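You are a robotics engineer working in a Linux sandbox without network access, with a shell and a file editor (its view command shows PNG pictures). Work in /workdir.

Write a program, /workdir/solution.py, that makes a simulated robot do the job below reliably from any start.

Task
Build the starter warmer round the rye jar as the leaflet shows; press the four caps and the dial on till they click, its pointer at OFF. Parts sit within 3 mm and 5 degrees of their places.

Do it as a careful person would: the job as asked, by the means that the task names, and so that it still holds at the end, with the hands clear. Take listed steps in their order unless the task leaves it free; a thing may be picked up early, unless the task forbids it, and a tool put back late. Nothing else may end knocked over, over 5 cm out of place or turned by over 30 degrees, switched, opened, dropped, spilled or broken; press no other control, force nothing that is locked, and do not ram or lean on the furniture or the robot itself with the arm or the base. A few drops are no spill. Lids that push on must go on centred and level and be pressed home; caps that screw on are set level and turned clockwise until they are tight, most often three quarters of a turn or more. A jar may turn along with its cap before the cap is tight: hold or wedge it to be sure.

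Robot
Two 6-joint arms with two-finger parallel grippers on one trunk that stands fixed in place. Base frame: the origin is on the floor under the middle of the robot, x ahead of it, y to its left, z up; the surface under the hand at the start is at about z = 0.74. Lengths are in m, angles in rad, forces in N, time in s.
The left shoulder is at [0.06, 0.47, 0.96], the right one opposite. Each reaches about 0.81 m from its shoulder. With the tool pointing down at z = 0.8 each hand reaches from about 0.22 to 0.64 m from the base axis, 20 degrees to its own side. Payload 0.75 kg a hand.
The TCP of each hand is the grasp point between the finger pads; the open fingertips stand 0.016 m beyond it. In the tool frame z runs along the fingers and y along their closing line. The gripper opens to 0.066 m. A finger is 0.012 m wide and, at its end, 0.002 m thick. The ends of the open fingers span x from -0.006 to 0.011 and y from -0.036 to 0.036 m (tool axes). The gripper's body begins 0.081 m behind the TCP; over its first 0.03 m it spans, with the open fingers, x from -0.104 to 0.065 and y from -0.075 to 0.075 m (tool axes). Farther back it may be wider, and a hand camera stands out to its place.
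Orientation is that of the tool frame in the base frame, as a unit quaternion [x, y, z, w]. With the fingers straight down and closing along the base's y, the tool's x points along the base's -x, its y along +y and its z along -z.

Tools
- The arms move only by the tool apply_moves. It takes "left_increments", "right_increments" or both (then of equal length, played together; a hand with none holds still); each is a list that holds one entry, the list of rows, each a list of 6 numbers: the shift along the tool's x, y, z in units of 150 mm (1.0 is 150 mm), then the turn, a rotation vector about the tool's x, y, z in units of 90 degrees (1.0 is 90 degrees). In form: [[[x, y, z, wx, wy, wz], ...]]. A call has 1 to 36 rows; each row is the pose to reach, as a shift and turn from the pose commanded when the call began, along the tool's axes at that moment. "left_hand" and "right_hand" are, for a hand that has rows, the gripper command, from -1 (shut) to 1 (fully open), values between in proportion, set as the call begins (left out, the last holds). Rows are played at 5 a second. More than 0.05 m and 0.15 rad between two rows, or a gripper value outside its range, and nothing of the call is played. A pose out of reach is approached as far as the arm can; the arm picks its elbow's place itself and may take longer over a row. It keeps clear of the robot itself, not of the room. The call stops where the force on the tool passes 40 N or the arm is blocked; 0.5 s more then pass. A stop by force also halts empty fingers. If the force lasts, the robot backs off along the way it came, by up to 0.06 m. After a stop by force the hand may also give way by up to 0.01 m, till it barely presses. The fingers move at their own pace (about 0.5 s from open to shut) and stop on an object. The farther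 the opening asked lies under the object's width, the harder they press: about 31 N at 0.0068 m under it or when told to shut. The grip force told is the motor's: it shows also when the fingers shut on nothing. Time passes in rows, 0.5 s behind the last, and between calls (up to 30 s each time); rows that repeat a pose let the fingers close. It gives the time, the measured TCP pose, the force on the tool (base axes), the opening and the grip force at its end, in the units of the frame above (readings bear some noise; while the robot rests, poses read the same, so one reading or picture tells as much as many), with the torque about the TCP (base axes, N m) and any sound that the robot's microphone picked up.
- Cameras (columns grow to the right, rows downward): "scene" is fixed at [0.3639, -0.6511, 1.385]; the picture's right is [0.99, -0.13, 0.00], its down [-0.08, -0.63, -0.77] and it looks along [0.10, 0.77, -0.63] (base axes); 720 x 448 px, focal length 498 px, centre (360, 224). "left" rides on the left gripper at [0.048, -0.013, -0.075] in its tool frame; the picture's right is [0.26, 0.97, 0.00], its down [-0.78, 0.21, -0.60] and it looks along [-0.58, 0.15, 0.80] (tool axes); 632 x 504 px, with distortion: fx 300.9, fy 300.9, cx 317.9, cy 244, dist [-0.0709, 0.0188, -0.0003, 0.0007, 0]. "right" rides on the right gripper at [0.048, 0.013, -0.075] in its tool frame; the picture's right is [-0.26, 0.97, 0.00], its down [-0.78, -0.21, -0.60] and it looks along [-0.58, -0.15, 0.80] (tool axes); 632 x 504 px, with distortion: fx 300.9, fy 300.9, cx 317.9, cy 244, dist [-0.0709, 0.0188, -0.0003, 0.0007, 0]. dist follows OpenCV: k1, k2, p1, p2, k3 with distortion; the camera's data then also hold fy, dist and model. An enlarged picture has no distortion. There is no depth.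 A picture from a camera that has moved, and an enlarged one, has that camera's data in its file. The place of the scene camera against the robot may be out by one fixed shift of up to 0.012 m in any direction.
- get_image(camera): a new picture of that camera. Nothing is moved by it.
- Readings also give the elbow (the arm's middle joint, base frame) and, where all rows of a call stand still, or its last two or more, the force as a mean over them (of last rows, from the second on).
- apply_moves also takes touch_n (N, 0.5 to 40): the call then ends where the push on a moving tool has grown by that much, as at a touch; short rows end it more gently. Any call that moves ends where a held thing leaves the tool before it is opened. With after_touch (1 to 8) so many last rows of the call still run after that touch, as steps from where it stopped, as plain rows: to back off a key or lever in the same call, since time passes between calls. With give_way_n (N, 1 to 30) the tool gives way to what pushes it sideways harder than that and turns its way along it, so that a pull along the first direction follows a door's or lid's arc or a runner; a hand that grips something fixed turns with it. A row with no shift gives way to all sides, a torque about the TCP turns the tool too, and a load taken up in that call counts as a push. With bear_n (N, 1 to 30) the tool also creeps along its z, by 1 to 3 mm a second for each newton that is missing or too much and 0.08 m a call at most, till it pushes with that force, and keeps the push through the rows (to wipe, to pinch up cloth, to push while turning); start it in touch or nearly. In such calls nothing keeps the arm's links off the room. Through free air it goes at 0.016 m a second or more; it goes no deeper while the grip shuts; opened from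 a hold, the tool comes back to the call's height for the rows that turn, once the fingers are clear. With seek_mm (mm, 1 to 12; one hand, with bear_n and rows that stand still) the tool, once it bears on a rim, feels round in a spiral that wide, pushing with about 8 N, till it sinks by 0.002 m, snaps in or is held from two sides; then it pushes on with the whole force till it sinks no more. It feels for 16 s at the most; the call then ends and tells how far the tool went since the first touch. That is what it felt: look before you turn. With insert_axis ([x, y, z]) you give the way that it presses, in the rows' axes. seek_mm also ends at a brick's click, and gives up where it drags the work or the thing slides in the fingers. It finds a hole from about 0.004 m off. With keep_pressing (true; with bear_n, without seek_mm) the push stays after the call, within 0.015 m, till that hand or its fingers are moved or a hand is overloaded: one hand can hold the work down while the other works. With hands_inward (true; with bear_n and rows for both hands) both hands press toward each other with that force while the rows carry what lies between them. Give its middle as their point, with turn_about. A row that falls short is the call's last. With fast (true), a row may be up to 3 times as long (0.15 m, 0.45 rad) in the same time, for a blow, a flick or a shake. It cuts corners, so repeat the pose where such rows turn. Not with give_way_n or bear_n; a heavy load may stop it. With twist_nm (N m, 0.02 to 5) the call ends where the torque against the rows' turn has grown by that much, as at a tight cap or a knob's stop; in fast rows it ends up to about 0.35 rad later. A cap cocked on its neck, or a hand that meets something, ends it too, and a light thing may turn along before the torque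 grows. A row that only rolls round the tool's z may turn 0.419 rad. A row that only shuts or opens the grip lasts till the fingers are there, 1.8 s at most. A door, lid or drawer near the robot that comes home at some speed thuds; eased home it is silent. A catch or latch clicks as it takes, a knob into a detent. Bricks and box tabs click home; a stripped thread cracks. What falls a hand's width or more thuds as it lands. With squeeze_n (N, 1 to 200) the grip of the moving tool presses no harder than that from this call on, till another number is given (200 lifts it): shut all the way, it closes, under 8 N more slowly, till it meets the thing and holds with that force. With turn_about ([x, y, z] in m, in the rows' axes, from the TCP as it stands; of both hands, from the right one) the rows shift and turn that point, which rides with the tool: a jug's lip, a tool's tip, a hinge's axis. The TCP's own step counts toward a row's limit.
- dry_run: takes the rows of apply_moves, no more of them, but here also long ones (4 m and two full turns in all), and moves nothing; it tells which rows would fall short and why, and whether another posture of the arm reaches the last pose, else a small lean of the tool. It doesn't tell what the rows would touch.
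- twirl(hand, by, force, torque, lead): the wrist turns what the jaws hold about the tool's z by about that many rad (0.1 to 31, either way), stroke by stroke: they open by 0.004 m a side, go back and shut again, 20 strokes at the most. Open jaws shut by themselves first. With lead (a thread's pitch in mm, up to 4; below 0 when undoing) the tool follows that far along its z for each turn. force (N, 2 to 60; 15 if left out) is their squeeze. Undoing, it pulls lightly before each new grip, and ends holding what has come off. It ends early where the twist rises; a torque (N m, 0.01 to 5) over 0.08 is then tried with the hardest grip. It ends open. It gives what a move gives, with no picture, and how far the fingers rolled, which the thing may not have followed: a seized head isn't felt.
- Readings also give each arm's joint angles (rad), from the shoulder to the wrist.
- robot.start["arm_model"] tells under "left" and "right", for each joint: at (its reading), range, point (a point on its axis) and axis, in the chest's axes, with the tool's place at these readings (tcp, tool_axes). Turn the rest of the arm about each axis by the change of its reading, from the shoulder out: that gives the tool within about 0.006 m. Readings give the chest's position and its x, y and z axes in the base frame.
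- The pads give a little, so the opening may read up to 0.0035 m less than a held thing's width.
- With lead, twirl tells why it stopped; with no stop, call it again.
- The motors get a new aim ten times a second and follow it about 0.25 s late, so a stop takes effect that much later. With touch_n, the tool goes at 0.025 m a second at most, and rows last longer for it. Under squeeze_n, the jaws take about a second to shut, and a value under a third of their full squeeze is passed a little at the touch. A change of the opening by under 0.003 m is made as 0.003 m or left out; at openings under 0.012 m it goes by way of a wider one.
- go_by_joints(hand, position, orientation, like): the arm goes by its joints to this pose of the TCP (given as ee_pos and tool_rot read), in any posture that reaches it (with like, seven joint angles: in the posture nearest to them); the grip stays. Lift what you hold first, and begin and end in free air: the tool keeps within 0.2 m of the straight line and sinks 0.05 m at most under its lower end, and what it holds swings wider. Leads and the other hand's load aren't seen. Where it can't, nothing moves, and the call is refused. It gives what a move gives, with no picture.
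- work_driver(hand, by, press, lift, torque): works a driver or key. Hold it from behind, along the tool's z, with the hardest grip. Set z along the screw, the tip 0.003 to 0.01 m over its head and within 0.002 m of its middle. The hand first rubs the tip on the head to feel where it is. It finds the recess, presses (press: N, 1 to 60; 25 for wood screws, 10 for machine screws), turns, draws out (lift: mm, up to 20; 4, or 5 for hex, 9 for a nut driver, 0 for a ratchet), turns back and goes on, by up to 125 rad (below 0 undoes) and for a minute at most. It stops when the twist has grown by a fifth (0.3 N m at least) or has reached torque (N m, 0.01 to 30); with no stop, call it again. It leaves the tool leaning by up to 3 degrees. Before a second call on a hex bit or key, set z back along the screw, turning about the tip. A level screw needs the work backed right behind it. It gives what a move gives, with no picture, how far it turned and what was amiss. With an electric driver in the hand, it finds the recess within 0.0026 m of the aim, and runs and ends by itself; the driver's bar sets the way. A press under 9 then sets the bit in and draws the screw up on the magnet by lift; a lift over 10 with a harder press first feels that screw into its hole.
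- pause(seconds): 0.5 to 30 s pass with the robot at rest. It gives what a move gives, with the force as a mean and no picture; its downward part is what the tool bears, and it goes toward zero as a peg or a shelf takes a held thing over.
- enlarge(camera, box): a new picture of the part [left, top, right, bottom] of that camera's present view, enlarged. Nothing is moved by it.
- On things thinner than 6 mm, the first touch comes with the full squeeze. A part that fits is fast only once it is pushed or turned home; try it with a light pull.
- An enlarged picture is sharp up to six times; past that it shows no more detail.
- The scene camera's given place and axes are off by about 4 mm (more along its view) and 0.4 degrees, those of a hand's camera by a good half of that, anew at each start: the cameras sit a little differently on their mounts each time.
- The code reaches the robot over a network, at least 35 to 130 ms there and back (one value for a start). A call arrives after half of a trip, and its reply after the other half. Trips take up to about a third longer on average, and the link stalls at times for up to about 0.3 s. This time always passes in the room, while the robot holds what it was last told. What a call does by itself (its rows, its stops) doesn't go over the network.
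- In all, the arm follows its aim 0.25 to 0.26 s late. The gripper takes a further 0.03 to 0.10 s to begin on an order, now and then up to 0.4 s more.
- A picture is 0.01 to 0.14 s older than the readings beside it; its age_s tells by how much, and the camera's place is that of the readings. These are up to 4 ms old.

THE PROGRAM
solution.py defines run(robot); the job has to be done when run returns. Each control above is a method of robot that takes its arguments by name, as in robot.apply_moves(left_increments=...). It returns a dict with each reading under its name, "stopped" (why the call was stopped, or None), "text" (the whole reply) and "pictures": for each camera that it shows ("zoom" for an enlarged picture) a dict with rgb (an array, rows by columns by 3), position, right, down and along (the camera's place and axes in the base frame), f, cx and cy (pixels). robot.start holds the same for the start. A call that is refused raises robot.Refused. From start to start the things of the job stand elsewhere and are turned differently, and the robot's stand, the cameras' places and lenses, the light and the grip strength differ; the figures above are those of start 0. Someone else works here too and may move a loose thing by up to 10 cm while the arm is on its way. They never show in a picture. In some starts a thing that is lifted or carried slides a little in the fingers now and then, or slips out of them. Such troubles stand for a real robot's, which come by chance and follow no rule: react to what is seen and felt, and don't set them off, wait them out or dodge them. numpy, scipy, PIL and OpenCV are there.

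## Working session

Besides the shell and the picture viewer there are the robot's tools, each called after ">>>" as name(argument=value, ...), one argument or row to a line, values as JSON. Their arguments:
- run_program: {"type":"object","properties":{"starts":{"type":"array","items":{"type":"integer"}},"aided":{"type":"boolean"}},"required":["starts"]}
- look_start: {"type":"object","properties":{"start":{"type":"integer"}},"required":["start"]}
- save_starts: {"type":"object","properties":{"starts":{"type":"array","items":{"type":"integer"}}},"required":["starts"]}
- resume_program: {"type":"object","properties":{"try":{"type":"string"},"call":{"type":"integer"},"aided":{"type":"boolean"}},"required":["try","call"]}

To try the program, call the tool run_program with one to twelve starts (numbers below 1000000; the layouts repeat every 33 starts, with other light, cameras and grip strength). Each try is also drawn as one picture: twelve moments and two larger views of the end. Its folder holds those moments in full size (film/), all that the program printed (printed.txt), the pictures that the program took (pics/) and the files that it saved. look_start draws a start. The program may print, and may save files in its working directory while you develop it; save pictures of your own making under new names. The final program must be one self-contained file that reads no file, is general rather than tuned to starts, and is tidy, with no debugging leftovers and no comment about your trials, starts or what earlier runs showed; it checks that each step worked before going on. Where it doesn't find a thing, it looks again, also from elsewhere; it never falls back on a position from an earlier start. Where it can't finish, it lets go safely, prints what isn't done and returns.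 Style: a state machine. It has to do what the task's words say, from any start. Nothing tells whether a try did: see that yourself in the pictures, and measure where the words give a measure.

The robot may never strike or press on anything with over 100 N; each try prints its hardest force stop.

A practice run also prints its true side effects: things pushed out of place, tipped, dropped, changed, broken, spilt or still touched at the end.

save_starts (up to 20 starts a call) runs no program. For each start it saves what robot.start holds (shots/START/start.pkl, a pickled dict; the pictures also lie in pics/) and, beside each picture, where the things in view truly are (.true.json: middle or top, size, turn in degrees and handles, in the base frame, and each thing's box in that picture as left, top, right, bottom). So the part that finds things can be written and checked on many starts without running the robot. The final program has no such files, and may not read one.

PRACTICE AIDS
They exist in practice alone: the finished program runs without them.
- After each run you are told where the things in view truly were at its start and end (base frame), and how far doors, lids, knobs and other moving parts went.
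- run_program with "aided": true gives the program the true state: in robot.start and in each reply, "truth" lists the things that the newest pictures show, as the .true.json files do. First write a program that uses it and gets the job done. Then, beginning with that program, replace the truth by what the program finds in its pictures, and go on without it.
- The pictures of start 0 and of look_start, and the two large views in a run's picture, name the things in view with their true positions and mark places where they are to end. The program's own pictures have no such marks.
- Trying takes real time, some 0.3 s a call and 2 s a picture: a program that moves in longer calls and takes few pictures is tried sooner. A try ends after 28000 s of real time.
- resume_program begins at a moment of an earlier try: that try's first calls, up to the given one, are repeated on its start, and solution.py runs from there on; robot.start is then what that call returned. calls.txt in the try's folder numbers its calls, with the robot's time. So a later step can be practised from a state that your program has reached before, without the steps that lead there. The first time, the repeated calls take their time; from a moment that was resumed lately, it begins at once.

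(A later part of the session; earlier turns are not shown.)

```bash
cd /workdir && cat src/g_hands.py src/b_arm.py
```

```text
# ---------------------------------------------------------------- handling

# Where a part is aimed, in millimetres off its seat, at each try to get it in.
TRIES = ((0, 0), (0, 0), (2, 0), (-1, 1.7), (-1, -1.7))
STANDING = (0.005, 0.005, 0.0015, 0.004, 0.004, 0.05)  # how far from its expected pose a thing on the table may show
ALONG_PADS = np.array([1, 0, 1, 0, 1, 0])  # the tool's twists in which a held part can slide
JOLTED = np.array([1, 1, 3, 2, 2, 1])  # how much more play a held part has once it has borne on something


class Hands:
    """Picks parts up and puts them down, each time guided by the hand's own camera."""

    def __init__(self, bench):
        self.bench, self.robot = bench, bench.robot

    # ---- looking from close by

    def sight(self, arm, thing):
        """Measures a thing from close by; returns its pose as this posture of the arm shows it.

        Of a part in a rack, the rack tells where its foot is and its own top how it leans.
        """
        bench, carrier = self.bench, self.bench.carrier(thing)
        view = bench.picture(arm, np.vstack([solid.corners for solid in thing.bodies()]), 0.015)
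        outline, guess, spread = above(thing.outline, thing.crown), thing.frame, STANDING
        if carrier is bench.base:
            spread = np.r_[STANDING[:3], thing.stray[3:5], STANDING[5]]
        elif carrier:
            slot, spread = inverse(carrier.frame) @ thing.frame, thing.stance
            guess = self.accept(carrier, search(view, carrier.outline, carrier.frame, STANDING, bench.screens(carrier))) @ slot
        return self.accept(thing, search(view, outline, guess, spread, bench.screens(thing)))

    def accept(self, thing, found):
        """Takes on a fit as a thing's pose, unless too little of the thing is in view to tell."""
        self.robot.note("sight", thing.name, untwist(inverse(thing.frame) @ found.frame) * 1e3, round(found.support, 2), found.count)
        if found.sought < 17:
            return thing.frame
        if found.support < thing.sure:
            raise Lost(thing, "is not where it was")
        thing.move(found.frame if thing in self.bench.base.riders else level(found.frame, thing.frame[2, 3]))
        return found.frame

    def sight_load(self, arm, view, jolted=False):
        """Measures how the part lies in the fingers, in which it may have slid down or, once jolted, up."""
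        part, fingers = arm.load, view.fingers
        arm.check_hold()
        hold = arm.first_hold @ twist(untwist(inverse(arm.first_hold) @ arm.hold) * ALONG_PADS)
        view.fingers = [] if part.flush else fingers
        found = search(view, joined((part.outline, inverse(hold), ())), view.tool, part.play * JOLTED ** jolted,
                       lift=0.012 if jolted else -0.008)
        view.fingers = fingers
        self.robot.note("hold", untwist(inverse(view.tool) @ found.frame) * 1e3, round(found.support, 2), found.count)
        if found.support > 0.35:
            arm.hold = hold @ inverse(found.frame) @ view.tool
        part.frame = view.tool @ inverse(arm.hold)

    def sight_assembly(self, view, without):
        """Measures the base by the marks on it that matter most and show well; returns its pose as this picture shows it."""
        base = self.bench.base
        for kinds, enough in (((Frame,), 35), ((Base, Post, Frame, Jar), 25)):
            found = search(view, self.bench.marks(kinds, without), base.frame, [0.003, 0.003, 0.0015, 0.003, 0.003, 0.008])
            if found.count >= enough and found.support >= 0.35:
                self.robot.note("base", untwist(inverse(base.frame) @ found.frame) * 1e3, round(found.support, 2), found.count, len(kinds))
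                base.move(level(found.frame, BASE_TOP))
                return found.frame
        self.robot.note("base unseen", round(found.support, 2), found.count)
        if found.sought > 70:
            raise Lost(base, "is not where it was")
        return base.frame

    # ---- taking

    def grasp(self, arm, part, hold):
        """Shuts the fingers on a part, looking at it on the way down and once more before they close."""
        self.bench.travel(arm, arm.solve(part.frame @ standing_off(type(part), hold)), part.opening())
        seen = self.sight(arm, part)
        arm.shift(seen @ standing_off(type(part), hold) @ flat(z=0.006))
        arm.shift(part.gripped(seen) @ hold @ flat(z=-0.014), stride=0.01)
        if arm.glide(part.gripped(seen) @ hold, np.zeros(3), gate=0.007) > 0.003:
            raise Lost(part, "is in the way of the fingers")
        astray = untwist(inverse(part.gripped(self.sight(arm, part)) @ hold) @ arm.tool)
        if np.hypot(*astray[:2]) > 0.004:
            raise Setback(f"the fingers are not round the middle of the {part.name}")
        arm.grip(0)
        self.robot.note("grip", astray * 1e3, arm.opening * 1e3)
        if abs(arm.opening - part.width + 0.001) > 0.004 or arm.opening < 0.0007:
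            raise Lost(part, "is not between the fingers")
        arm.load = part
        arm.hold = arm.first_hold = hold @ twist(astray * ALONG_PADS)

    def lift(self, arm, height):
        """Takes the held part straight up, and out of what it stood in."""
        arm.shift(raised(arm.tool, height), stride=0.008)
        self.bench.lifted(arm.load)

    def let_go(self, arm):
        part = arm.load
        arm.grip(part.opening())
        arm.load = None
        arm.shift(arm.tool @ inverse(arm.hold) @ standing_off(type(part), arm.hold), stride=0.01)

    def withdraw(self, arm):
        """Draws an empty hand back from among the things."""
        if clearance(arm.bulk(arm.joints, hand_balls(WIDEST)), self.bench.obstacles()) < 0.015:
            arm.grip(min(arm.opening + 0.008, WIDEST))
            path = [arm.drawn_in(arm.tool @ flat(z=-back)) for back in np.arange(1, 7) * 0.01]
            arm.pursue([joints for joints in path if joints is not None] or [arm.joints])

    # ---- putting

    def poise(self, arm, rim):
        """Brings the held part in line with a pose, a little above it."""
        height = max((arm.tool @ inverse(arm.hold))[2, 3] - rim[2, 3], 0.014)
        arm.shift(raised(rim, height) @ arm.hold, stride=0.005)
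        arm.glide(raised(rim, 0.008) @ arm.hold, inverse(arm.hold)[:3, 3])

    def lower(self, arm, target, rise, past=0.002):
        """Eases the held part down to a pose, the last of the way inside something; returns how far it falls short."""
        return arm.glide(raised(target, -past) @ arm.hold, inverse(arm.hold)[:3, 3], gate=rise + past + 0.001) - past

    def set_down(self, arm, target):
        """Stands the held part on the table or in its rack, and lets go."""
        part, rise = arm.load, (RACK_TOP - RACK_FLOOR) * arm.load.racked
        self.bench.travel(arm, arm.solve(raised(target, rise + HOVER) @ arm.hold))
        self.sight_load(arm, self.bench.picture(arm))
        for offset in TRIES:
            self.poise(arm, raised(target, rise))
            if self.lower(arm, target @ flat(*np.multiply(offset, MM)), rise) < 0.005:
                part.frame = level(arm.tool @ inverse(arm.hold), part.floor)
                return self.let_go(arm)
        raise Setback(f"the {part.name} does not go down")

    def enter(self, arm, seat, target):
        """Lowers the held part into a seat that guides it, feeling for the way where it lands on a rim; tells whether it is in."""
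        part, short = arm.load, self.lower(arm, target, seat.rise)
        for _ in range(2):
            if short > seat.slack and not arm.clicked and part.sturdy:
                arm.seek()
                short = (arm.tool @ inverse(arm.hold))[2, 3] - target[2, 3]
                self.robot.note("seek", untwist(inverse(target) @ arm.tool @ inverse(arm.hold)) * 1e3)
                if short > seat.rise - 0.002:
                    break
        self.robot.note("down", short * 1e3, arm.force)
        if short < seat.slack and not (part.sturdy or part.clicks):
            self.sight_load(arm, self.bench.picture(arm), jolted=True)
            self.robot.note("in", untwist(inverse(target) @ part.frame) * 1e3)
            return part.frame[2, 3] - target[2, 3] < seat.slack + 0.002 and lean_of(part.frame) < 5 * DEG
        return short < seat.slack or arm.clicked

    def land(self, arm, target):
        """Lowers the held part on a seat that does not guide it; tells whether it stands well there."""
        return self.lower(arm, target, 0.0, past=0.0) < 0.003 and apart(arm.tool @ inverse(arm.hold), target) < 0.0013

    def insert(self, arm, seat, place):
        """Carries the held part over its seat and puts it in, looking at both before each try."""
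        part, bench = arm.load, self.bench
        bench.travel(arm, arm.solve(raised(bench.base.frame @ place, seat.rise + HOVER) @ arm.hold))
        for count, offset in enumerate((None,) + TRIES):
            view = bench.picture(arm)
            self.sight_load(arm, view, jolted=count > 1)
            target = self.sight_assembly(view, part) @ place
            if offset:
                if self.enter(arm, seat, target @ flat(*np.multiply(offset, MM))) if seat.rise else self.land(arm, target):
                    part.frame = bench.base.frame @ place
                    return
                depth = target[2, 3] + seat.rise - (arm.tool @ inverse(arm.hold))[2, 3]
                arm.shift(raised(arm.tool, 0.004 + max(depth, 0)), stride=0.008)
            self.poise(arm, raised(target, seat.rise))
        raise Setback(f"the {part.name} does not go into its place")

    def press(self, arm):
        """Presses the held part down as hard as the grip allows, unless it has clicked already, and eases off."""
        if not arm.clicked:
            arm.bear(10, 15)
        arm.grip(None)

    def push(self, arm, part):
        """Presses a part that has just been let go harder, with the shut fingertips on its top."""
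        start, heights = arm.tool, carry(arm.tool, PAD)[:, 2]
        tip = PAD[heights < heights.min() + 0.0005].mean(0)
        goal = flat(*carry(self.sight(arm, part), part.height * UP) - carry(start, tip)) @ start
        arm.grip(0)
        arm.shift(raised(goal, 0.009), stride=0.006)
        arm.glide(raised(goal, -0.003), tip, gate=0.007)
        arm.bear(10, 15, 20, 25, 30)
        arm.shift(start, stride=0.006, touching=True)
        arm.grip(part.opening())

    def misfit(self, arm, seat):
        """Measures a part that has been let go; returns its shift and turn from its seat."""
        part, bench = seat.part, self.bench
        place = inverse(bench.base.frame) @ part.frame
        base = self.sight_assembly(bench.picture(arm), part)
        view = bench.picture(arm, np.vstack([solid.corners for solid in part.bodies()]), 0.015)
        outline = above(part.outline, part.crown)
        found = search(view, outline, part.turned(base @ place, [view]), part.stray, bench.screens(part), lift=0.008)
        error = untwist(level(inverse(base @ seat.place) @ found.frame))
        error[3], error[5] = lean_of(found.frame), wrap(error[5], seat.period) if seat.period else 0
        self.robot.note("check", error * 1e3, round(found.support, 2), found.count)
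        if found.support < 0.35:
            raise Lost(part, "is not in its place")
        part.frame = bench.base.frame @ inverse(base) @ found.frame
        return error

    # ---- dragging

    def drag(self, drag):
        """Slides the base, or a rack, over the table leg by leg; the hand turns as the base is seen to turn."""
        arm, thing, bench = drag.arm, drag.thing, self.bench
        self.grasp(arm, drag.handle, drag.hold)
        inward = inverse(thing.frame) @ drag.handle.frame @ drag.hold
        pivot, astray = flat(*carry(inward, drag.handle.pinch(drag.hold))), 0.0
        for step in drag.path:
            arm.shift(step @ pivot @ flat(yaw=astray) @ inverse(pivot) @ inward, stride=0.006, touching=True)
            thing.move(level(arm.tool @ inverse(inward), thing.floor))
            if thing is bench.base:
                view = bench.picture(arm)
                guesses = [thing.frame @ pivot @ flat(yaw=yaw) @ inverse(pivot) for yaw in (0, -0.08, 0.08)]
                found = max((fit([view], Base.outline, guess, [0.005, 0.005, 0.002, 0.01, 0.01, 0.1], COARSE) for guess in guesses),
                            key=lambda found: found.count)
                if found.support > 0.5:
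                    thing.move(level(found.frame, BASE_TOP))
                    astray = wrap(yaw_of(thing.frame) - yaw_of(step))
                    astray -= np.clip(2 * astray, -0.06, 0.06)
                self.robot.note("drag", untwist(inverse(step) @ thing.frame) * 1e3, round(found.support, 2), arm.force, arm.opening * 1e3)
            if not arm.has_hold() or abs(astray) > 0.2:
                raise Lost(thing, "does not follow the hand")
        self.let_go(arm)


# ---------------------------------------------------------------- arms

UPPER_ARM = np.array([0.05955, 0.0, 0.3])
FOREARM = 0.3
HAND = 0.1998
FINGERTIP = 0.016
WIDEST = 0.066
LOWEST_JOINTS = np.array([-2.9, -1.6, 0.45, -2.6, 0.3, -2.9])
HIGHEST_JOINTS = np.array([2.9, 1.19, 2.9, 2.6, 2.1, 2.9])
ROW_SHIFT, ROW_TURN, MOST_ROWS = 0.045, 0.14, 36
STIFFNESS = np.array([43, 265, 227, 78, 37, 10])  # of the joints, in N m per radian
FRICTION = 2.5  # the upward force, in newtons, that a hand reads as it sinks freely
TOUCH = 5.0  # the rise in force, in newtons, that tells of a touch
ERRORS = np.array([0.012] * 3 + [0.05] * 3 + [0.002] * 3 + [0.004] * 3 + [0.003, 0.003, 0.0015, 0.005, 0.005])
PAD = np.array([(x, 0, z) for z in np.linspace(-0.016, FINGERTIP, 33) for x in np.linspace(-0.002, 0.009, 12)])


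def finger(sign, opening):
    """One finger in the tool frame, as rings of (z, x from, x to, thickness)."""
    rings = ((FINGERTIP, -0.003, 0.009, 0.002), (-0.016, -0.007, 0.018, 0.012), (-0.052, -0.013, 0.03, 0.02),
             (-0.081, -0.016, 0.03, 0.024))
    return np.array([(x, sign * (opening / 2 + y), z) for z, x0, x1, thick in rings for x in (x0, x1)
                     for y in (0, thick)])


@lru_cache(maxsize=None)
def hand_balls(opening):
    """The fingers, the gripper's body, its camera and the wrist as balls (x, y, z, radius) in the tool frame."""
    fingers = []
    for sign in (-1, 1):
        rings = finger(sign, opening).reshape(-1, 4, 3)
        rings = np.concatenate([rings, (rings[:, :2] + rings[:, 2:]) / 2], 1)
        fingers += [near + share * (far - near) for near, far in zip(rings, rings[1:]) for share in np.arange(5) / 5]
    body = [(x, y, -0.089) for x in np.linspace(-0.04, 0.04, 7) for y in np.linspace(-0.069, 0.069, 11)]
    bracket = [(x, y, -0.095) for x in np.linspace(-0.098, -0.055, 4) for y in np.linspace(-0.026, 0.026, 5)]
    camera = [(x, y, z) for x, z in ((0.042, -0.074), (0.059, -0.084), (0.059, -0.1), (0.059, -0.116))
              for y in np.linspace(-0.026, 0.026, 5)]
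    wrist = [(x, y, z) for z in np.linspace(-0.125, -0.225, 6) for x in (-0.025, 0.025) for y in (-0.025, 0.025)]
    return np.vstack([balls(np.vstack(fingers), 0), balls(body + bracket + camera, 0.011), balls(wrist, 0.025)])


def balls(centres, radius):
    return np.c_[centres, np.full(len(centres), radius)]


class Arm:
    """One arm: its kinematics with the encoder errors taken out, and moves that allow for its friction."""

    def __init__(self, robot, name):
        self.robot, self.name = robot, name
        self.side = side = 1 if name == "left" else -1
        self.shoulder = np.array([0.06, 0.47 * side, 0.96])
        self.axes = np.array([[0, 0, -side], [0, 1, 0], [0, 1, 0], [0, 0, -side], [0, 1, 0], [0, 0, -side]], float)
        self.links = np.array([self.shoulder, (0, 0, 0), UPPER_ARM, (0, 0, FOREARM), (0, 0, 0), (0, 0, 0)])
        lens = [[0.2561 * side, 0.9666, 0], [-0.7757, 0.2055 * side, -0.5966], [-0.5768, 0.1528 * side, 0.8025]]
        self.drawn_mount = pose(rot(rotvec(np.transpose(lens))), (0.0478, -0.0128 * side, -0.0747))
        self.correct(np.zeros(len(ERRORS)))
        # A joint starts to move once its aim leads its reading by more than this band.
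        self.band = np.array([[-1.8, -28, -4, 3 * side - 1.5, -8, -2.5], [1.8, 6, 10, 3 * side + 1.5, 0, 2.5]]) / 1000
        self.load = None  # what it holds
        self.hold = self.first_hold = None  # the tool's pose in that thing's frame, now and as it was gripped
        self.mishaps = []  # the tool's poses at which something went wrong
        self.clicked = False  # whether the last sound was of something snapping home
        self.wood = WOOD  # how this arm's camera shows the table
        self.read(robot.start)
        self.aim = self.joints  # what the joints were last told

    def correct(self, errors):
        """Takes on estimates of the encoder offsets and of how the camera and the shoulder are seated."""
        self.errors, self.offsets = errors, errors[:6]
        self.mount = self.drawn_mount @ twist(errors[6:12])
        self.root = flat(*self.shoulder) @ twist(np.r_[errors[12:], 0]) @ flat(*-self.shoulder)

    def chain(self, joints):
        frame, frames = np.eye(4), []
        for axis, link, angle in zip(self.axes, self.links, joints):
            frame = frame @ pose(rot(axis * angle), link)
            frames.append(frame)
        return np.array(frames), frame @ flat(z=HAND)

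    def forward(self, joints):
        return self.chain(joints)[1]

    def jacobian(self, joints):
        frames, tool = self.chain(joints)
        axes = np.einsum("nij,nj->ni", frames[:, :3, :3], self.axes)
        return np.r_[np.cross(axes, tool[:3, 3] - frames[:, :3, 3]).T, axes.T]

    def solve(self, tool):
        """The joint readings that put the tool truly at this pose, or None where it is out of reach."""
        tool = inverse(self.root) @ tool
        wrist = tool[:3, 3] - HAND * tool[:3, 2] - self.shoulder
        upper, crook = np.linalg.norm(UPPER_ARM), np.arctan2(UPPER_ARM[0], UPPER_ARM[2])
        cosine = (wrist @ wrist - upper ** 2 - FOREARM ** 2) / (2 * upper * FOREARM)
        if abs(cosine) > 1:
            return None
        bend, bearing = np.arccos(cosine), np.arctan2(wrist[1], wrist[0])
        lift = np.arctan2(np.hypot(*wrist[:2]), wrist[2]) - np.arctan2(FOREARM * np.sin(bend), upper + FOREARM * cosine)
        rest = (rot([0, 0, bearing]) @ rot([0, lift + bend, 0])).T @ tool[:3, :3]
        joints = np.array([-self.side * bearing, lift - crook, bend + crook,
                           -self.side * np.arctan2(rest[1, 2], rest[0, 2]), np.arccos(np.clip(rest[2, 2], -1, 1)),
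                           -self.side * np.arctan2(rest[2, 1], -rest[2, 0])]) - self.offsets
        return joints if (joints > LOWEST_JOINTS).all() and (joints < HIGHEST_JOINTS).all() else None

    def drawn_in(self, tool, most=0.3):
        """Joint readings for the nearest pose toward the shoulder that is within reach, or None."""
        inward = unit(self.shoulder[:2] - tool[:2, 3])
        for distance in np.arange(0, most, 0.004):
            joints = self.solve(flat(*inward * distance) @ tool)
            if joints is not None:
                return joints

    def bulk(self, joints, hand):
        """Where the hand's balls, and those of the forearm, lie at these readings."""
        frames, tool = self.chain(joints + self.offsets)
        forearm = np.linspace(frames[2, :3, 3], frames[3, :3, 3], 12)
        return np.vstack([balls(carry(self.root @ tool, hand[:, :3]), hand[:, 3]), balls(carry(self.root, forearm), 0.04)])

    def read(self, reply):
        """Takes in a reply. The joint angles are coarse, so the finer tool pose corrects them."""
        coarse = np.delete(reply[self.name + "_joint angles"], 2)
        tool, slope = self.forward(coarse), self.jacobian(coarse)
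        turn = Rotation.from_quat(reply[self.name + "_tool_rot"]).as_matrix()
        miss = np.r_[reply[self.name + "_ee_pos"] - tool[:3, 3], rotvec(turn @ tool[:3, :3].T)]
        noise = np.diag([0.1] * 3 + [0.7] * 3) ** 2 / 0.6 ** 2
        self.joints = coarse + slope.T @ np.linalg.solve(slope @ slope.T + noise, miss)
        self.opening = reply[self.name + "_opening"]
        self.force = np.array(reply[self.name + "_wrist_force"])

    def tool_at(self, joints):
        return self.root @ self.forward(joints + self.offsets)

    @property
    def tool(self):
        return self.tool_at(self.joints)

    def bearing(self, place):
        return np.arctan2(place[1] - self.shoulder[1], place[0] - self.shoulder[0])

    def play(self, aims, opening=None, touching=False, **options):
        """Plays rows given as joint aims. In free air, the joints that slid tell where the aim truly lies."""
        start, before = self.aim, self.joints
        origin = inverse(self.forward(start))
        units = np.array([0.15] * 3 + [np.pi / 2] * 3)
        options[self.name + "_increments"] = [[(untwist(origin @ self.forward(aim)) / units).tolist() for aim in aims]]
        if opening is not None:
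            options[self.name + "_hand"] = float(np.clip(2 * opening / WIDEST - 1, -1, 1))
        reply = self.robot.apply_moves(**options)
        self.read(reply)
        for sound in re.findall(r"\b(snap|click|pop)", " ".join(re.findall("heard.*", reply["text"]))):
            self.clicked = sound != "pop"
        self.aim = self.joints if reply["stopped"] else aims[-1]
        if "out of reach" in reply["text"]:
            self.aim = self.joints + np.clip(self.aim - self.joints, *self.band)
        if not touching:
            lead = self.aim - self.joints
            last_leg = np.sign(aims[-1] - ([start] + list(aims))[-min(len(aims) + 1, 6)])
            slid = ((self.joints - before) * last_leg > 0.01) & (not reply["stopped"])
            self.aim = self.aim + 0.6 * (np.where(slid, self.edge(last_leg), np.clip(lead, *self.band)) - lead)
        return reply

    def edge(self, way):
        """The leads at which the joints are about to move, each one way (1), the other (-1) or not at all (0)."""
        return self.band.mean(0) + way * (self.band[1] - self.band[0]) / 2

    def aims_along(self, path):
        """Joint aims that make the readings follow a path, with each joint's dead band taken up."""
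        aims, previous, lead = [], self.joints, np.clip(self.aim - self.joints, *self.band)
        for joints in path:
            share = np.clip((joints - previous) / 0.001, -1, 1)
            share = np.where(abs(share) < 0.3, 0, share)
            lead = lead + abs(share) * (self.edge(np.sign(share)) - lead)
            aims.append(joints + lead)
            previous = joints
        return aims

    def drive(self, aims, rest=0, **options):
        """Plays joint aims, cut into rows and calls of lawful size; a stop ends it and is left to the caller."""
        rows, previous = [], self.aim
        for aim in aims:
            steps = np.array([self.jacobian(joints) @ (aim - previous) for joints in np.linspace(previous, aim, 4)])
            count = int((np.linalg.norm(steps.reshape(-1, 2, 3), axis=2) / [ROW_SHIFT, ROW_TURN]).max()) + 1
            rows += [previous + (aim - previous) * (k + 1) / count for k in range(count)]
            previous = aim
        rows += rows[-1:] * rest
        for first in range(0, len(rows), MOST_ROWS):
            reply = self.play(rows[first:first + MOST_ROWS], **options)
            if reply["stopped"]:
                break
        return reply

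    def line(self, start, goal, stride=0.035):
        """Joint readings along a straight line between two tool poses, or None where it leaves the reach."""
        shift, turn = goal[:3, 3] - start[:3, 3], rotvec(goal[:3, :3] @ start[:3, :3].T)
        count = int(max(np.linalg.norm(shift) / stride, np.linalg.norm(turn) / 0.12)) + 1
        path = [self.solve(pose(rot(turn * k / count) @ start[:3, :3], start[:3, 3] + shift * k / count))
                for k in range(1, count + 1)]
        if any(joints is None for joints in path) or (abs(np.diff(path, axis=0)) > 1).any():
            return None
        return path

    def shift(self, goal, stride=0.035, **options):
        """Takes the tool along a straight line."""
        path = self.line(self.tool, goal, stride)
        if path is None or abs(path[0] - self.joints).max() > 1:
            raise Setback(f"the {self.name} arm cannot reach {goal[:3, 3].round(3)}")
        self.pursue(path, **options)

    def pursue(self, path, **options):
        """Goes along a path of joint readings on which nothing should stop it."""
        stopped = self.drive(self.aims_along(path), **options)["stopped"]
        if stopped:
            raise Setback(f"the {self.name} arm was stopped: {stopped}")

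    def glide(self, goal, point, gate=0.0, step=0.002):
        """Eases a point of the tool down to its goal, steering it sideways; it lingers at the gate's height till in line.

        Returns how far it ends over the goal: it stops higher where it bears on something.
        """
        lead = np.clip(self.aim - self.joints, *self.band)
        unloaded, behind, waits = max(self.force[2], FRICTION), 0.0, 0
        miss = carry(self.tool, point) - carry(goal, point)
        while miss[2] > 0.0005 and behind < 0.009 and self.force[2] < unloaded + TOUCH:
            inside = miss[2] < gate - 0.006
            pace = 0.5 if gate and abs(miss[2] - gate) < 0.003 else 1 + (inside and miss[2] > 0.01)
            down = min(step * pace, miss[2] + 0.0005)
            if 0 < miss[2] - gate < 2 * step and np.hypot(*miss[:2]) > 0.0007 and waits < 6:
                down, waits = 0.0003, waits + 1
            here, lower = self.solve(raised(goal, miss[2])), self.solve(raised(goal, miss[2] - down))
            if here is None or lower is None:
                raise Setback(f"the {self.name} arm cannot reach {goal[:3, 3].round(3)}")
            slope = self.jacobian(self.joints + self.offsets)
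            slope = slope[:3] + np.cross(slope[3:].T, self.tool[:3, :3] @ point).T
            move = lower - here
            move[[0, 4]] -= (0.05 if inside else 0.5) * np.linalg.solve(slope[:2, [0, 4]], np.clip(miss[:2], -0.004, 0.004))
            way = np.sign(move) * (abs(move) > 0.0004)
            taken_up = np.where(way * (self.edge(0.6 * way) - lead) > 0, self.edge(0.6 * way) - lead, 0)
            lead = lead + taken_up
            stopped = self.drive([self.aim + taken_up + move], touching=True)["stopped"]
            self.check_hold()
            before, miss = miss, carry(self.tool, point) - carry(goal, point)
            behind = np.inf if stopped else max(0.0, 0.8 * behind + down - (before[2] - miss[2]))
            self.robot.note("glide", miss * 1e3, self.force)
        return miss[2]

    def bear(self, *forces):
        """Presses straight down with each of some forces in turn, till something clicks."""
        anchor, levers = self.joints, -self.jacobian(self.joints + self.offsets)[2]
        for force in forces:
            aim = anchor + self.edge(np.clip(force * levers, -1, 1)) + force * levers / STIFFNESS
            stopped = self.drive(np.linspace(self.aim, aim, 4)[1:], touching=True)["stopped"]
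            self.robot.note("bear", force, self.force, (self.tool[:3, 3] - self.tool_at(anchor)[:3, 3]) * 1e3)
            if stopped or self.clicked:
                break

    def seek(self):
        """Bears down lightly and feels round till the held part sinks into its place, or is held from two sides."""
        self.play([self.aim], touching=True, bear_n=8, seek_mm=4, insert_axis=(-self.tool[2, :3]).tolist())
        self.grip(None)

    def grip(self, opening):
        """Opens or shuts the fingers, or leaves them, while the joints rest in the middle of their dead bands."""
        self.drive([self.joints + self.edge(0)], rest=3, opening=opening, touching=True)

    def has_hold(self):
        """Whether its load is still between the fingers."""
        return self.opening > max(self.load.width - 0.006, 0.0007)

    def check_hold(self):
        if self.load and not self.has_hold():
            raise Setback(f"the {self.load.name} is no longer between the fingers")

    def looking(self, eye, target, yaw):
        """Tool pose that shows the target above the fingers, from a camera at eye that faces along yaw."""
        sight = self.mount[:3, :3] @ unit(np.array([0.0, -0.42, 1.0]))
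        level, wanted = pointing_down((0, 0, 0), yaw)[:3, :3], unit(np.subtract(target, eye))
        axis = np.cross(level @ sight, wanted)
        turn = rot(unit(axis) * np.arctan2(np.linalg.norm(axis), wanted @ level @ sight)) @ level
        return pose(turn, eye - turn @ self.mount[:3, 3])
```

```bash
cd /workdir && pkill -f t_syn; cat src/f_plan.py
```

```text
# ---------------------------------------------------------------- planning

SOCKET_DEPTH = 0.0205
SHOULDERS = Post.shoulder - SOCKET_DEPTH  # how high the frame lies over the base
TOWER = slab(0.061, 0.061, 0, SHOULDERS + 0.02)
HOVER = 0.018  # how high over its way in a part is first held
DRAG_STEP = 0.01
RUBBING = 0.08  # how far from its middle, on the whole, the base rubs on the table
WORTH_A_DRAG = 2.5  # the least gain in cost for which a thing is dragged
LEAST_BEND = 0.56  # the elbow's reading at the longest reach that leaves room to correct


@dataclass(eq=False)
class Seat:
    """A part's place on the base."""
    kind: type
    place: np.ndarray
    rise: float  # how far the part goes in
    period: float  # the turn after which the part fits again; 0 if it fits at any turn
    part: Thing = None  # what has been put there
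    clicked: bool = False
    done: bool = False  # whether that sits as it should

    @property
    def slack(self):
        """How high a part may stand and yet count as in, or as ready to be pressed."""
        return self.rise - 0.004 if self.kind.clicks else 0.003

    def targets(self, base):
        turns = np.arange(0, 2 * np.pi - 1e-6, self.period or 15 * DEG)
        return [(0.0, base @ self.place @ flat(yaw=yaw)) for yaw in turns]


def leaflet_steps():
    """The seats of the leaflet's steps 2 to 9. Within a step the order is free."""
    return [[Seat(Dial, flat(0.035, -0.093, 0.001, QUARTER), 0.011, 2 * np.pi)],
            [Seat(Plate, flat(z=MM), 0.003, 0)],
            [Seat(Jar, flat(z=MM + Plate.height), 0.0, 0)],
            [Seat(Post, flat(x, y, -SOCKET_DEPTH), SOCKET_DEPTH, QUARTER) for x, y in CORNERS],
            [Seat(Pane, flat(yaw=k * QUARTER) @ flat(0, 0.05, MM), SHOULDERS - MM, np.pi) for k in range(4)],
            [Seat(Frame, flat(z=SHOULDERS), Post.height - Post.shoulder, QUARTER)],
            [Seat(Cap, flat(x, y, SHOULDERS + Frame.height), 0.008, 0) for x, y in CORNERS],
            [Seat(Lid, flat(z=SHOULDERS + Frame.height - 0.0058), 0.006, QUARTER)]]


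@dataclass
class Plan:
    """One arm's way to take a part and put it somewhere."""
    cost: float
    arm: Arm
    part: Thing
    hold: np.ndarray  # the tool's pose in the part's frame
    target: np.ndarray  # the part's pose at the end


@dataclass
class Drag:
    """One arm's way to slide the base, or a rack, over the table by a handle."""
    arm: Arm
    thing: Thing
    handle: Thing
    hold: np.ndarray  # the tool's pose in the handle's frame
    path: list  # the thing's poses on the way
    in_the_way: list  # the parts that have to be put aside first


def standing_off(kind, hold):
    """The hold drawn back along the fingers till their tips are well over the part."""
    return hold @ flat(z=(kind.height - kind.lowest + 0.016) / hold[2, 2])


def strain(arm, tools, opening, solids):
    """How awkward some tool poses are for an arm; endless where it cannot take them or would touch something."""
    postures = []
    for tool in tools:
        postures.append(arm.solve(tool))
        if postures[-1] is None or postures[-1][2] < LEAST_BEND or abs(postures[-1] - postures[-2:][0]).max() > 1:
            return np.inf
    postures = np.array(postures)
    bulk = np.vstack([arm.bulk(joints, hand_balls(opening)) for joints in postures])
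    if clearance(bulk, solids) < 0.0005:
        return np.inf
    tight = max(0.0, 1 - clearance(bulk + [0, 0, 0.007, 0], solids) / 0.008)
    stretched, straight = max(0.0, 1.0 - postures[:, 2].min()), max(0.0, 0.7 - postures[:, 4].min())
    near_end = max(0.0, abs(postures[:, 5]).max() - 2.6)
    mishaps = sum(apart(tools[0], tool) < 0.025 and np.linalg.norm(untwist(inverse(tool) @ tools[0])[3:]) < 0.22 for tool in arm.mishaps)
    return (4 * tight + 12 * stretched ** 2 + 20 * (straight ** 2 + near_end) + 0.05 * (postures[0, [3, 5]] ** 2).sum()
            + 1.5 * mishaps)


def ways_to_take(bench, parts, care=1.0, further=(), without=()):
    """Yields the cost, part, arm and hold of each way to take one of some parts, after the cost of its tilt alone."""
    kind, obstacles = type(parts[0]), [bench.obstacles(part, *without) + list(further) for part in parts]
    tilts = range(kind.tilts[0], kind.tilts[1] + 1, 5)
    for tilting, degrees in sorted((care * (degrees / 15) ** 2 + excess(-degrees, 20, 8), degrees) for degrees in tilts):
        for (part, solids), arm, hold in itertools.product(zip(parts, obstacles), bench.arms, kind.holds(degrees)):
            tools = part.frame @ hold, raised(part.frame @ hold, part.lift), part.frame @ standing_off(kind, hold)
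            yield tilting, tilting + strain(arm, tools, kind.opening(), solids), part, arm, hold


def cost_to_take(bench, part, further=(), without=()):
    """The least cost of taking a part, with some further solids in the way or without some things."""
    least = np.inf
    for tilting, taking, *_ in ways_to_take(bench, [part], 1.0, further, without):
        if tilting >= least:
            break
        least = min(least, taking)
    return least


def hindered(bench, part, by, further=(), without=()):
    """Whether a part costs more by so much to take with some further solids about than without some things."""
    return cost_to_take(bench, part, further) > cost_to_take(bench, part, without=without) + by


def best_plan(bench, parts, targets, seat=None, limit=np.inf):
    """The easiest way for either arm to put one of some parts at one of some poses, or None.

    The targets are pairs of a cost and a pose, the cheapest first; they lie on the table unless a seat is given.
    """
    best, known, rise = None, {}, seat.rise if seat else 0.0
    solids = bench.obstacles(*parts[:1] * (len(parts) == 1))
    for tilting, taking, part, arm, hold in ways_to_take(bench, parts, 1.0 if seat else 0.4):
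        if tilting + targets[0][0] >= limit:
            break
        for cost, target in targets:
            if taking + cost >= limit:
                break
            end = target @ hold
            key = arm.name, (end.round(4) + 0.0).tobytes()
            if key not in known:
                known[key] = strain(arm, [raised(end, up) for up in (rise + HOVER, rise / 2, 0)], part.opening(), solids)
            if taking + cost + known[key] < limit:
                limit = taking + cost + known[key]
                best = Plan(limit, arm, part, hold, target)
    return best


class Floor:
    """How far each spot of the table lies from the clutter, and from each of some groups of solids."""

    def __init__(self, bench, groups):
        self.grid = grid = bench.clutter.grid
        free = [~np.any([grid.covered(solid) for solid in group], 0) for group in groups]
        self.maps = np.array([bench.clutter.distance + 0.005] + [
            (cv2.distanceTransform(cells.astype("u1"), cv2.DIST_L2, 5) - 0.5) * grid.cell for cells in free])

    def room(self, points):
        """The least distance of each set of points from the clutter and from each group."""
        column, row = np.moveaxis(np.clip(self.grid.cells(points), 0, np.array(self.maps.shape[:0:-1]) - 1), -1, 0)
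        return self.maps[:, row, column].min(-1)


def reaches(bench, places):
    """How far some places lie from the left and from the right shoulder."""
    return [np.linalg.norm(places[..., :2] - arm.shoulder[:2], axis=-1) for arm in bench.arms]


def excess(length, easy, unit_of_cost):
    return (np.maximum(length - easy, 0) / unit_of_cost) ** 2


def placed(poses, points):
    """Points of a thing, seen from above, at each of some rows of x, y and yaw."""
    spots = (poses[..., :1] + 1j * poses[..., 1:2]) + np.exp(1j * poses[..., 2:]) * (points[:, 0] + 1j * points[:, 1])
    return np.stack([spots.real, spots.imag], -1)


def awkwardness(bench, thing, poses, shielded, slack=1.0):
    """What it would cost to work with the base, or a rack, at some rows of x, y and yaw.

    The left hand has to reach over the base's far wall, and to fit between the near wall and the trunk. At a rack it
    gains reach only by tilting along the slots. A rack has to end near where it stood, but may stray for a while from
    parts that it shields from the hands.
    """
    if isinstance(thing, Base):
        left, right = reaches(bench, poses)
        far_wall = np.sort(reaches(bench, placed(poses, CORNERS))[0])[..., 2]
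        return (excess(left, 0.49, 0.018) + excess(far_wall, 0.535, 0.005) + excess(-poses[..., 0], -0.34, 0.007)
                + 8 * np.log1p(excess(right, 0.57, 0.022) / 8))
    feet = carry(inverse(thing.frame), [rider.frame[:3, 3] for rider in thing.riders])
    slots = placed(poses, feet)
    tilted = np.minimum(*(reaches(bench, placed(poses, feet + (sway, 0, 0)))[0] for sway in (-0.08, 0.08)))
    cost = excess(reaches(bench, slots)[0].max(-1), thing.easy_reach, 0.012) + excess(tilted.max(-1), thing.easy_reach, 0.003)
    for part in shielded:
        wanted = max(0.19, min(apart(part.frame, rider.frame) for rider in thing.riders) + 0.02)
        cost = cost + 20 * (np.linalg.norm(slots - part.frame[:2, 3], axis=-1).min(-1) < wanted)
    off = np.maximum(np.linalg.norm(poses[..., :2] - thing.home[:2, 3], axis=-1) / 0.04,
                     abs(wrap(poses[..., 2] - yaw_of(thing.home))) / (17 * DEG))
    return cost + (3 if shielded else 1000) * (off > slack)


def trails(thing, grip):
    """The rows of x, y and yaw that a thing goes through, step by step, when a point of it is led along various curves.

    The base is too heavy to be turned by the fingers, so it trails; a rack turns with the hand.
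    """
    heading, bend = np.array(list(itertools.product(np.arange(0, 360, 10) * DEG, (-12, -6, 0, 6, 12)))).T
    lever = grip - complex(*thing.solids[0].corners.mean(0)[:2])
    yaw, rows = yaw_of(thing.frame) + 0 * bend, []
    point = complex(*thing.frame[:2, 3]) + grip * np.exp(1j * yaw)
    for step in range(28):
        way = DRAG_STEP * np.exp(1j * (heading + bend * DRAG_STEP * step))
        trailing = (way * np.conj(lever * np.exp(1j * yaw))).imag / (RUBBING ** 2 + abs(lever) ** 2)
        point, yaw = point + way, yaw + (trailing if isinstance(thing, Base) else bend * DRAG_STEP / 2)
        middle = point - grip * np.exp(1j * yaw)
        rows.append(np.c_[middle.real, middle.imag, yaw])
    return np.stack(rows, 1)


def plan_drag(bench, thing, stuck=()):
    """A drag that brings the base, or a rack, within easier reach, or None. What is stuck cannot be put aside."""
    now = np.array([*thing.frame[:2, 3], yaw_of(thing.frame)])
    near = [part for part in bench.loose() if apart(part.frame, thing.frame) < 0.3 and part not in stuck]
    shielded = [part for part in near if thing is not bench.base and isinstance(part, (Dial, Plate, Jar))
                and hindered(bench, part, 9, without=[thing] + thing.riders)]
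    best, limit = None, awkwardness(bench, thing, now, shielded, 1.1) - WORTH_A_DRAG
    if limit < 0:
        return None
    others = [other for other in bench.things if other is not thing and not bench.carrier(other)]
    floor, solids = Floor(bench, [other.bodies() for other in others]), bench.obstacles(thing, *thing.riders)
    tolls = np.array([np.inf] + [1.0 if other in bench.loose() and other not in stuck else np.inf for other in others])
    low, high = thing.solids[0].corners.min(0), thing.solids[0].corners.max(0)
    rim = rectangle(low[0], high[0], low[1], high[1], 0, -0.004, 0.012)
    margins = np.minimum(0.012, floor.room(placed(now, rim)) - 0.003)[:, None, None]

    @lru_cache(maxsize=None)
    def pulls(x, y):
        paths = trails(thing, complex(x, y))
        blocked = np.logical_or.accumulate(floor.room(placed(paths, rim)) < margins, -1)
        costs = awkwardness(bench, thing, paths, shielded) + np.where(blocked, tolls[:, None, None], 0).sum(0)
        return paths, blocked, costs + 6 * DRAG_STEP * np.arange(paths.shape[1])

    for tilting, taking, handle, arm, hold in ways_to_take(bench, [thing] if thing is bench.base else thing.riders, 0.2):
        if taking >= limit:
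            continue
        inward = inverse(thing.frame) @ handle.frame @ hold
        paths, blocked, costs = pulls(*carry(inward, handle.pinch(hold))[:2].round(2))
        for curve in np.argsort(costs.min(1))[:12]:
            steps = costs[curve].argmin()
            if taking + costs[curve, steps] >= limit:
                break
            path = [flat(x, y, thing.floor, yaw) for x, y, yaw in paths[curve, steps::-2][::-1]]
            cost = taking + costs[curve, steps] + strain(arm, [step @ inward for step in [thing.frame] + path], handle.opening(), solids)
            if cost < limit:
                limit, best = cost, Drag(arm, thing, handle, hold, path, list(itertools.compress(others, blocked[1:, curve, steps])))
    if best:
        moved = [solid.at(best.path[-1] @ inverse(thing.frame)) for each in [thing] + thing.riders for solid in each.bodies()]
        best.in_the_way += [part for part in near if part not in best.in_the_way and apart(part.frame, best.path[-1]) < 0.25
                            and hindered(bench, part, 7, moved)]
    return best


def free_spots(bench, part, cost_at, count, keep_off=()):
    """Some good places on the table for a part, well apart; each is a list of pairs of cost and pose, variously turned."""
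    floor = Floor(bench, [bench.bodies(part) + list(keep_off)])
    room = floor.maps.min(0) - part.skin()[:, 0].max()
    costs = cost_at(floor.grid.points(TABLE)) + excess(-room, -0.045, 0.02) + 1000 * (room < 0.012)
    spots = []
    for score, row, column in floor.grid.peaks(-costs, count, 0.03):
        turns = np.array([0, 1, -1, 2, -2, 3, -3, 4, -4, 5, -5, 6, -6, 8, -8, 10, -10, 12]) * 15 * DEG
        poses = [flat(floor.grid.xs[column], floor.grid.ys[row], TABLE, yaw_of(part.frame) + turn) for turn in turns]
        spots.append([(-score, spot) for spot in poses if score > -1000 and floor.room(carry(spot, part.skin())).min() > 0.008])
    return [spot for spot in spots if spot]


def spots_for(bench, arm, part, count, keep_off=()):
    """Free places near a part that lie within an arm's easy reach."""
    def cost_at(places):
        reach = reaches(bench, places)[bench.arms.index(arm)]
        return excess(reach, 0.53, 0.04) + excess(-reach, -0.33, 0.02) + 4 * np.linalg.norm(places - part.frame[:3, 3], axis=-1)

    return free_spots(bench, part, cost_at, count, keep_off)


def cheapest_first(targets):
    return sorted(targets, key=lambda target: target[0])


def plan_aside(bench, part, keep_off, base):
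    """A way to put a part off some solids and, if there is room, well away from where the base is to stand; or None."""
    for reach in (0.15, 0.12, 0.07):
        solids = keep_off + [drum(reach, 0, MM).at(base)]
        targets = [target for arm in bench.arms for spot in spots_for(bench, arm, part, 8, solids) for target in spot]
        plan = targets and best_plan(bench, [part], cheapest_first(targets))
        if plan:
            return plan


def plan_access(bench, parts):
    """A way to put aside a loose part that keeps the hands from one of some parts, or None."""
    for part, other in itertools.product(parts, bench.loose()):
        if other is not part and apart(part.frame, other.frame) < 0.2 and cost_to_take(bench, part, without=[other]) < np.inf:
            plan = plan_aside(bench, other, [drum(0.15, 0, MM).at(part.frame)], bench.base.frame)
            if plan and cost_to_take(bench, part) == np.inf:
                return plan


def plan_relay(bench, parts, seat, limit):
    """A way to stand a part on the table where it is easier to take to its seat, with either arm; or None."""
    part, best = min(parts, key=lambda part: abs(part.frame[1, 3])), None
    start, nearer = part.frame, bench.nearer(part.frame)
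    shared = free_spots(bench, part, lambda places: excess(np.maximum(*reaches(bench, places)), 0.55, 0.03), 7)
    for spot in shared + spots_for(bench, nearer, part, 4):
        first = best_plan(bench, [part], [(0.0, target) for _, target in spot], limit=limit)
        if first:
            part.frame = first.target
            second = best_plan(bench, [part], seat.targets(bench.base.frame), seat, limit - first.cost)
            part.frame = start
            if second:
                best, limit = first, first.cost + second.cost - 0.5
    return best


def plan_righting(bench, part):
    """A way to tip a toppled part a quarter turn toward upright or else to lay it where that can be done; or None."""
    def tipped(spots):
        return cheapest_first((cost + toll, spot @ resting(part.upright, part.tip - QUARTER + lean * DEG) @ inverse(part.attitude))
                              for cost, spot in spots for lean, toll in ((10, 0), (20, 1), (30, 6)))

    spots = cheapest_first((cost, spot @ flat(yaw=yaw)) for arm in bench.arms for (cost, spot), *_ in spots_for(bench, arm, part, 12)
                           for yaw in np.arange(8) * 45 * DEG)
    if part.tip > QUARTER:
        part.frame = min((part.frame @ flat(yaw=yaw) for yaw in np.arange(6) * 30 * DEG),
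                         key=lambda frame: cost_to_take(bench, type(part)(frame), without=[part]))
    if cost_to_take(bench, part) == np.inf:
        return plan_access(bench, [part])
    start, plan = part.frame, spots and best_plan(bench, [part], tipped(spots))
    for cost, spot in spots:
        if not plan:
            part.frame = spot
            onward = best_plan(bench, [part], tipped([(cost, spot)]))
            part.frame = start
            plan = onward and best_plan(bench, [part], [(cost, spot)])
    return plan
```

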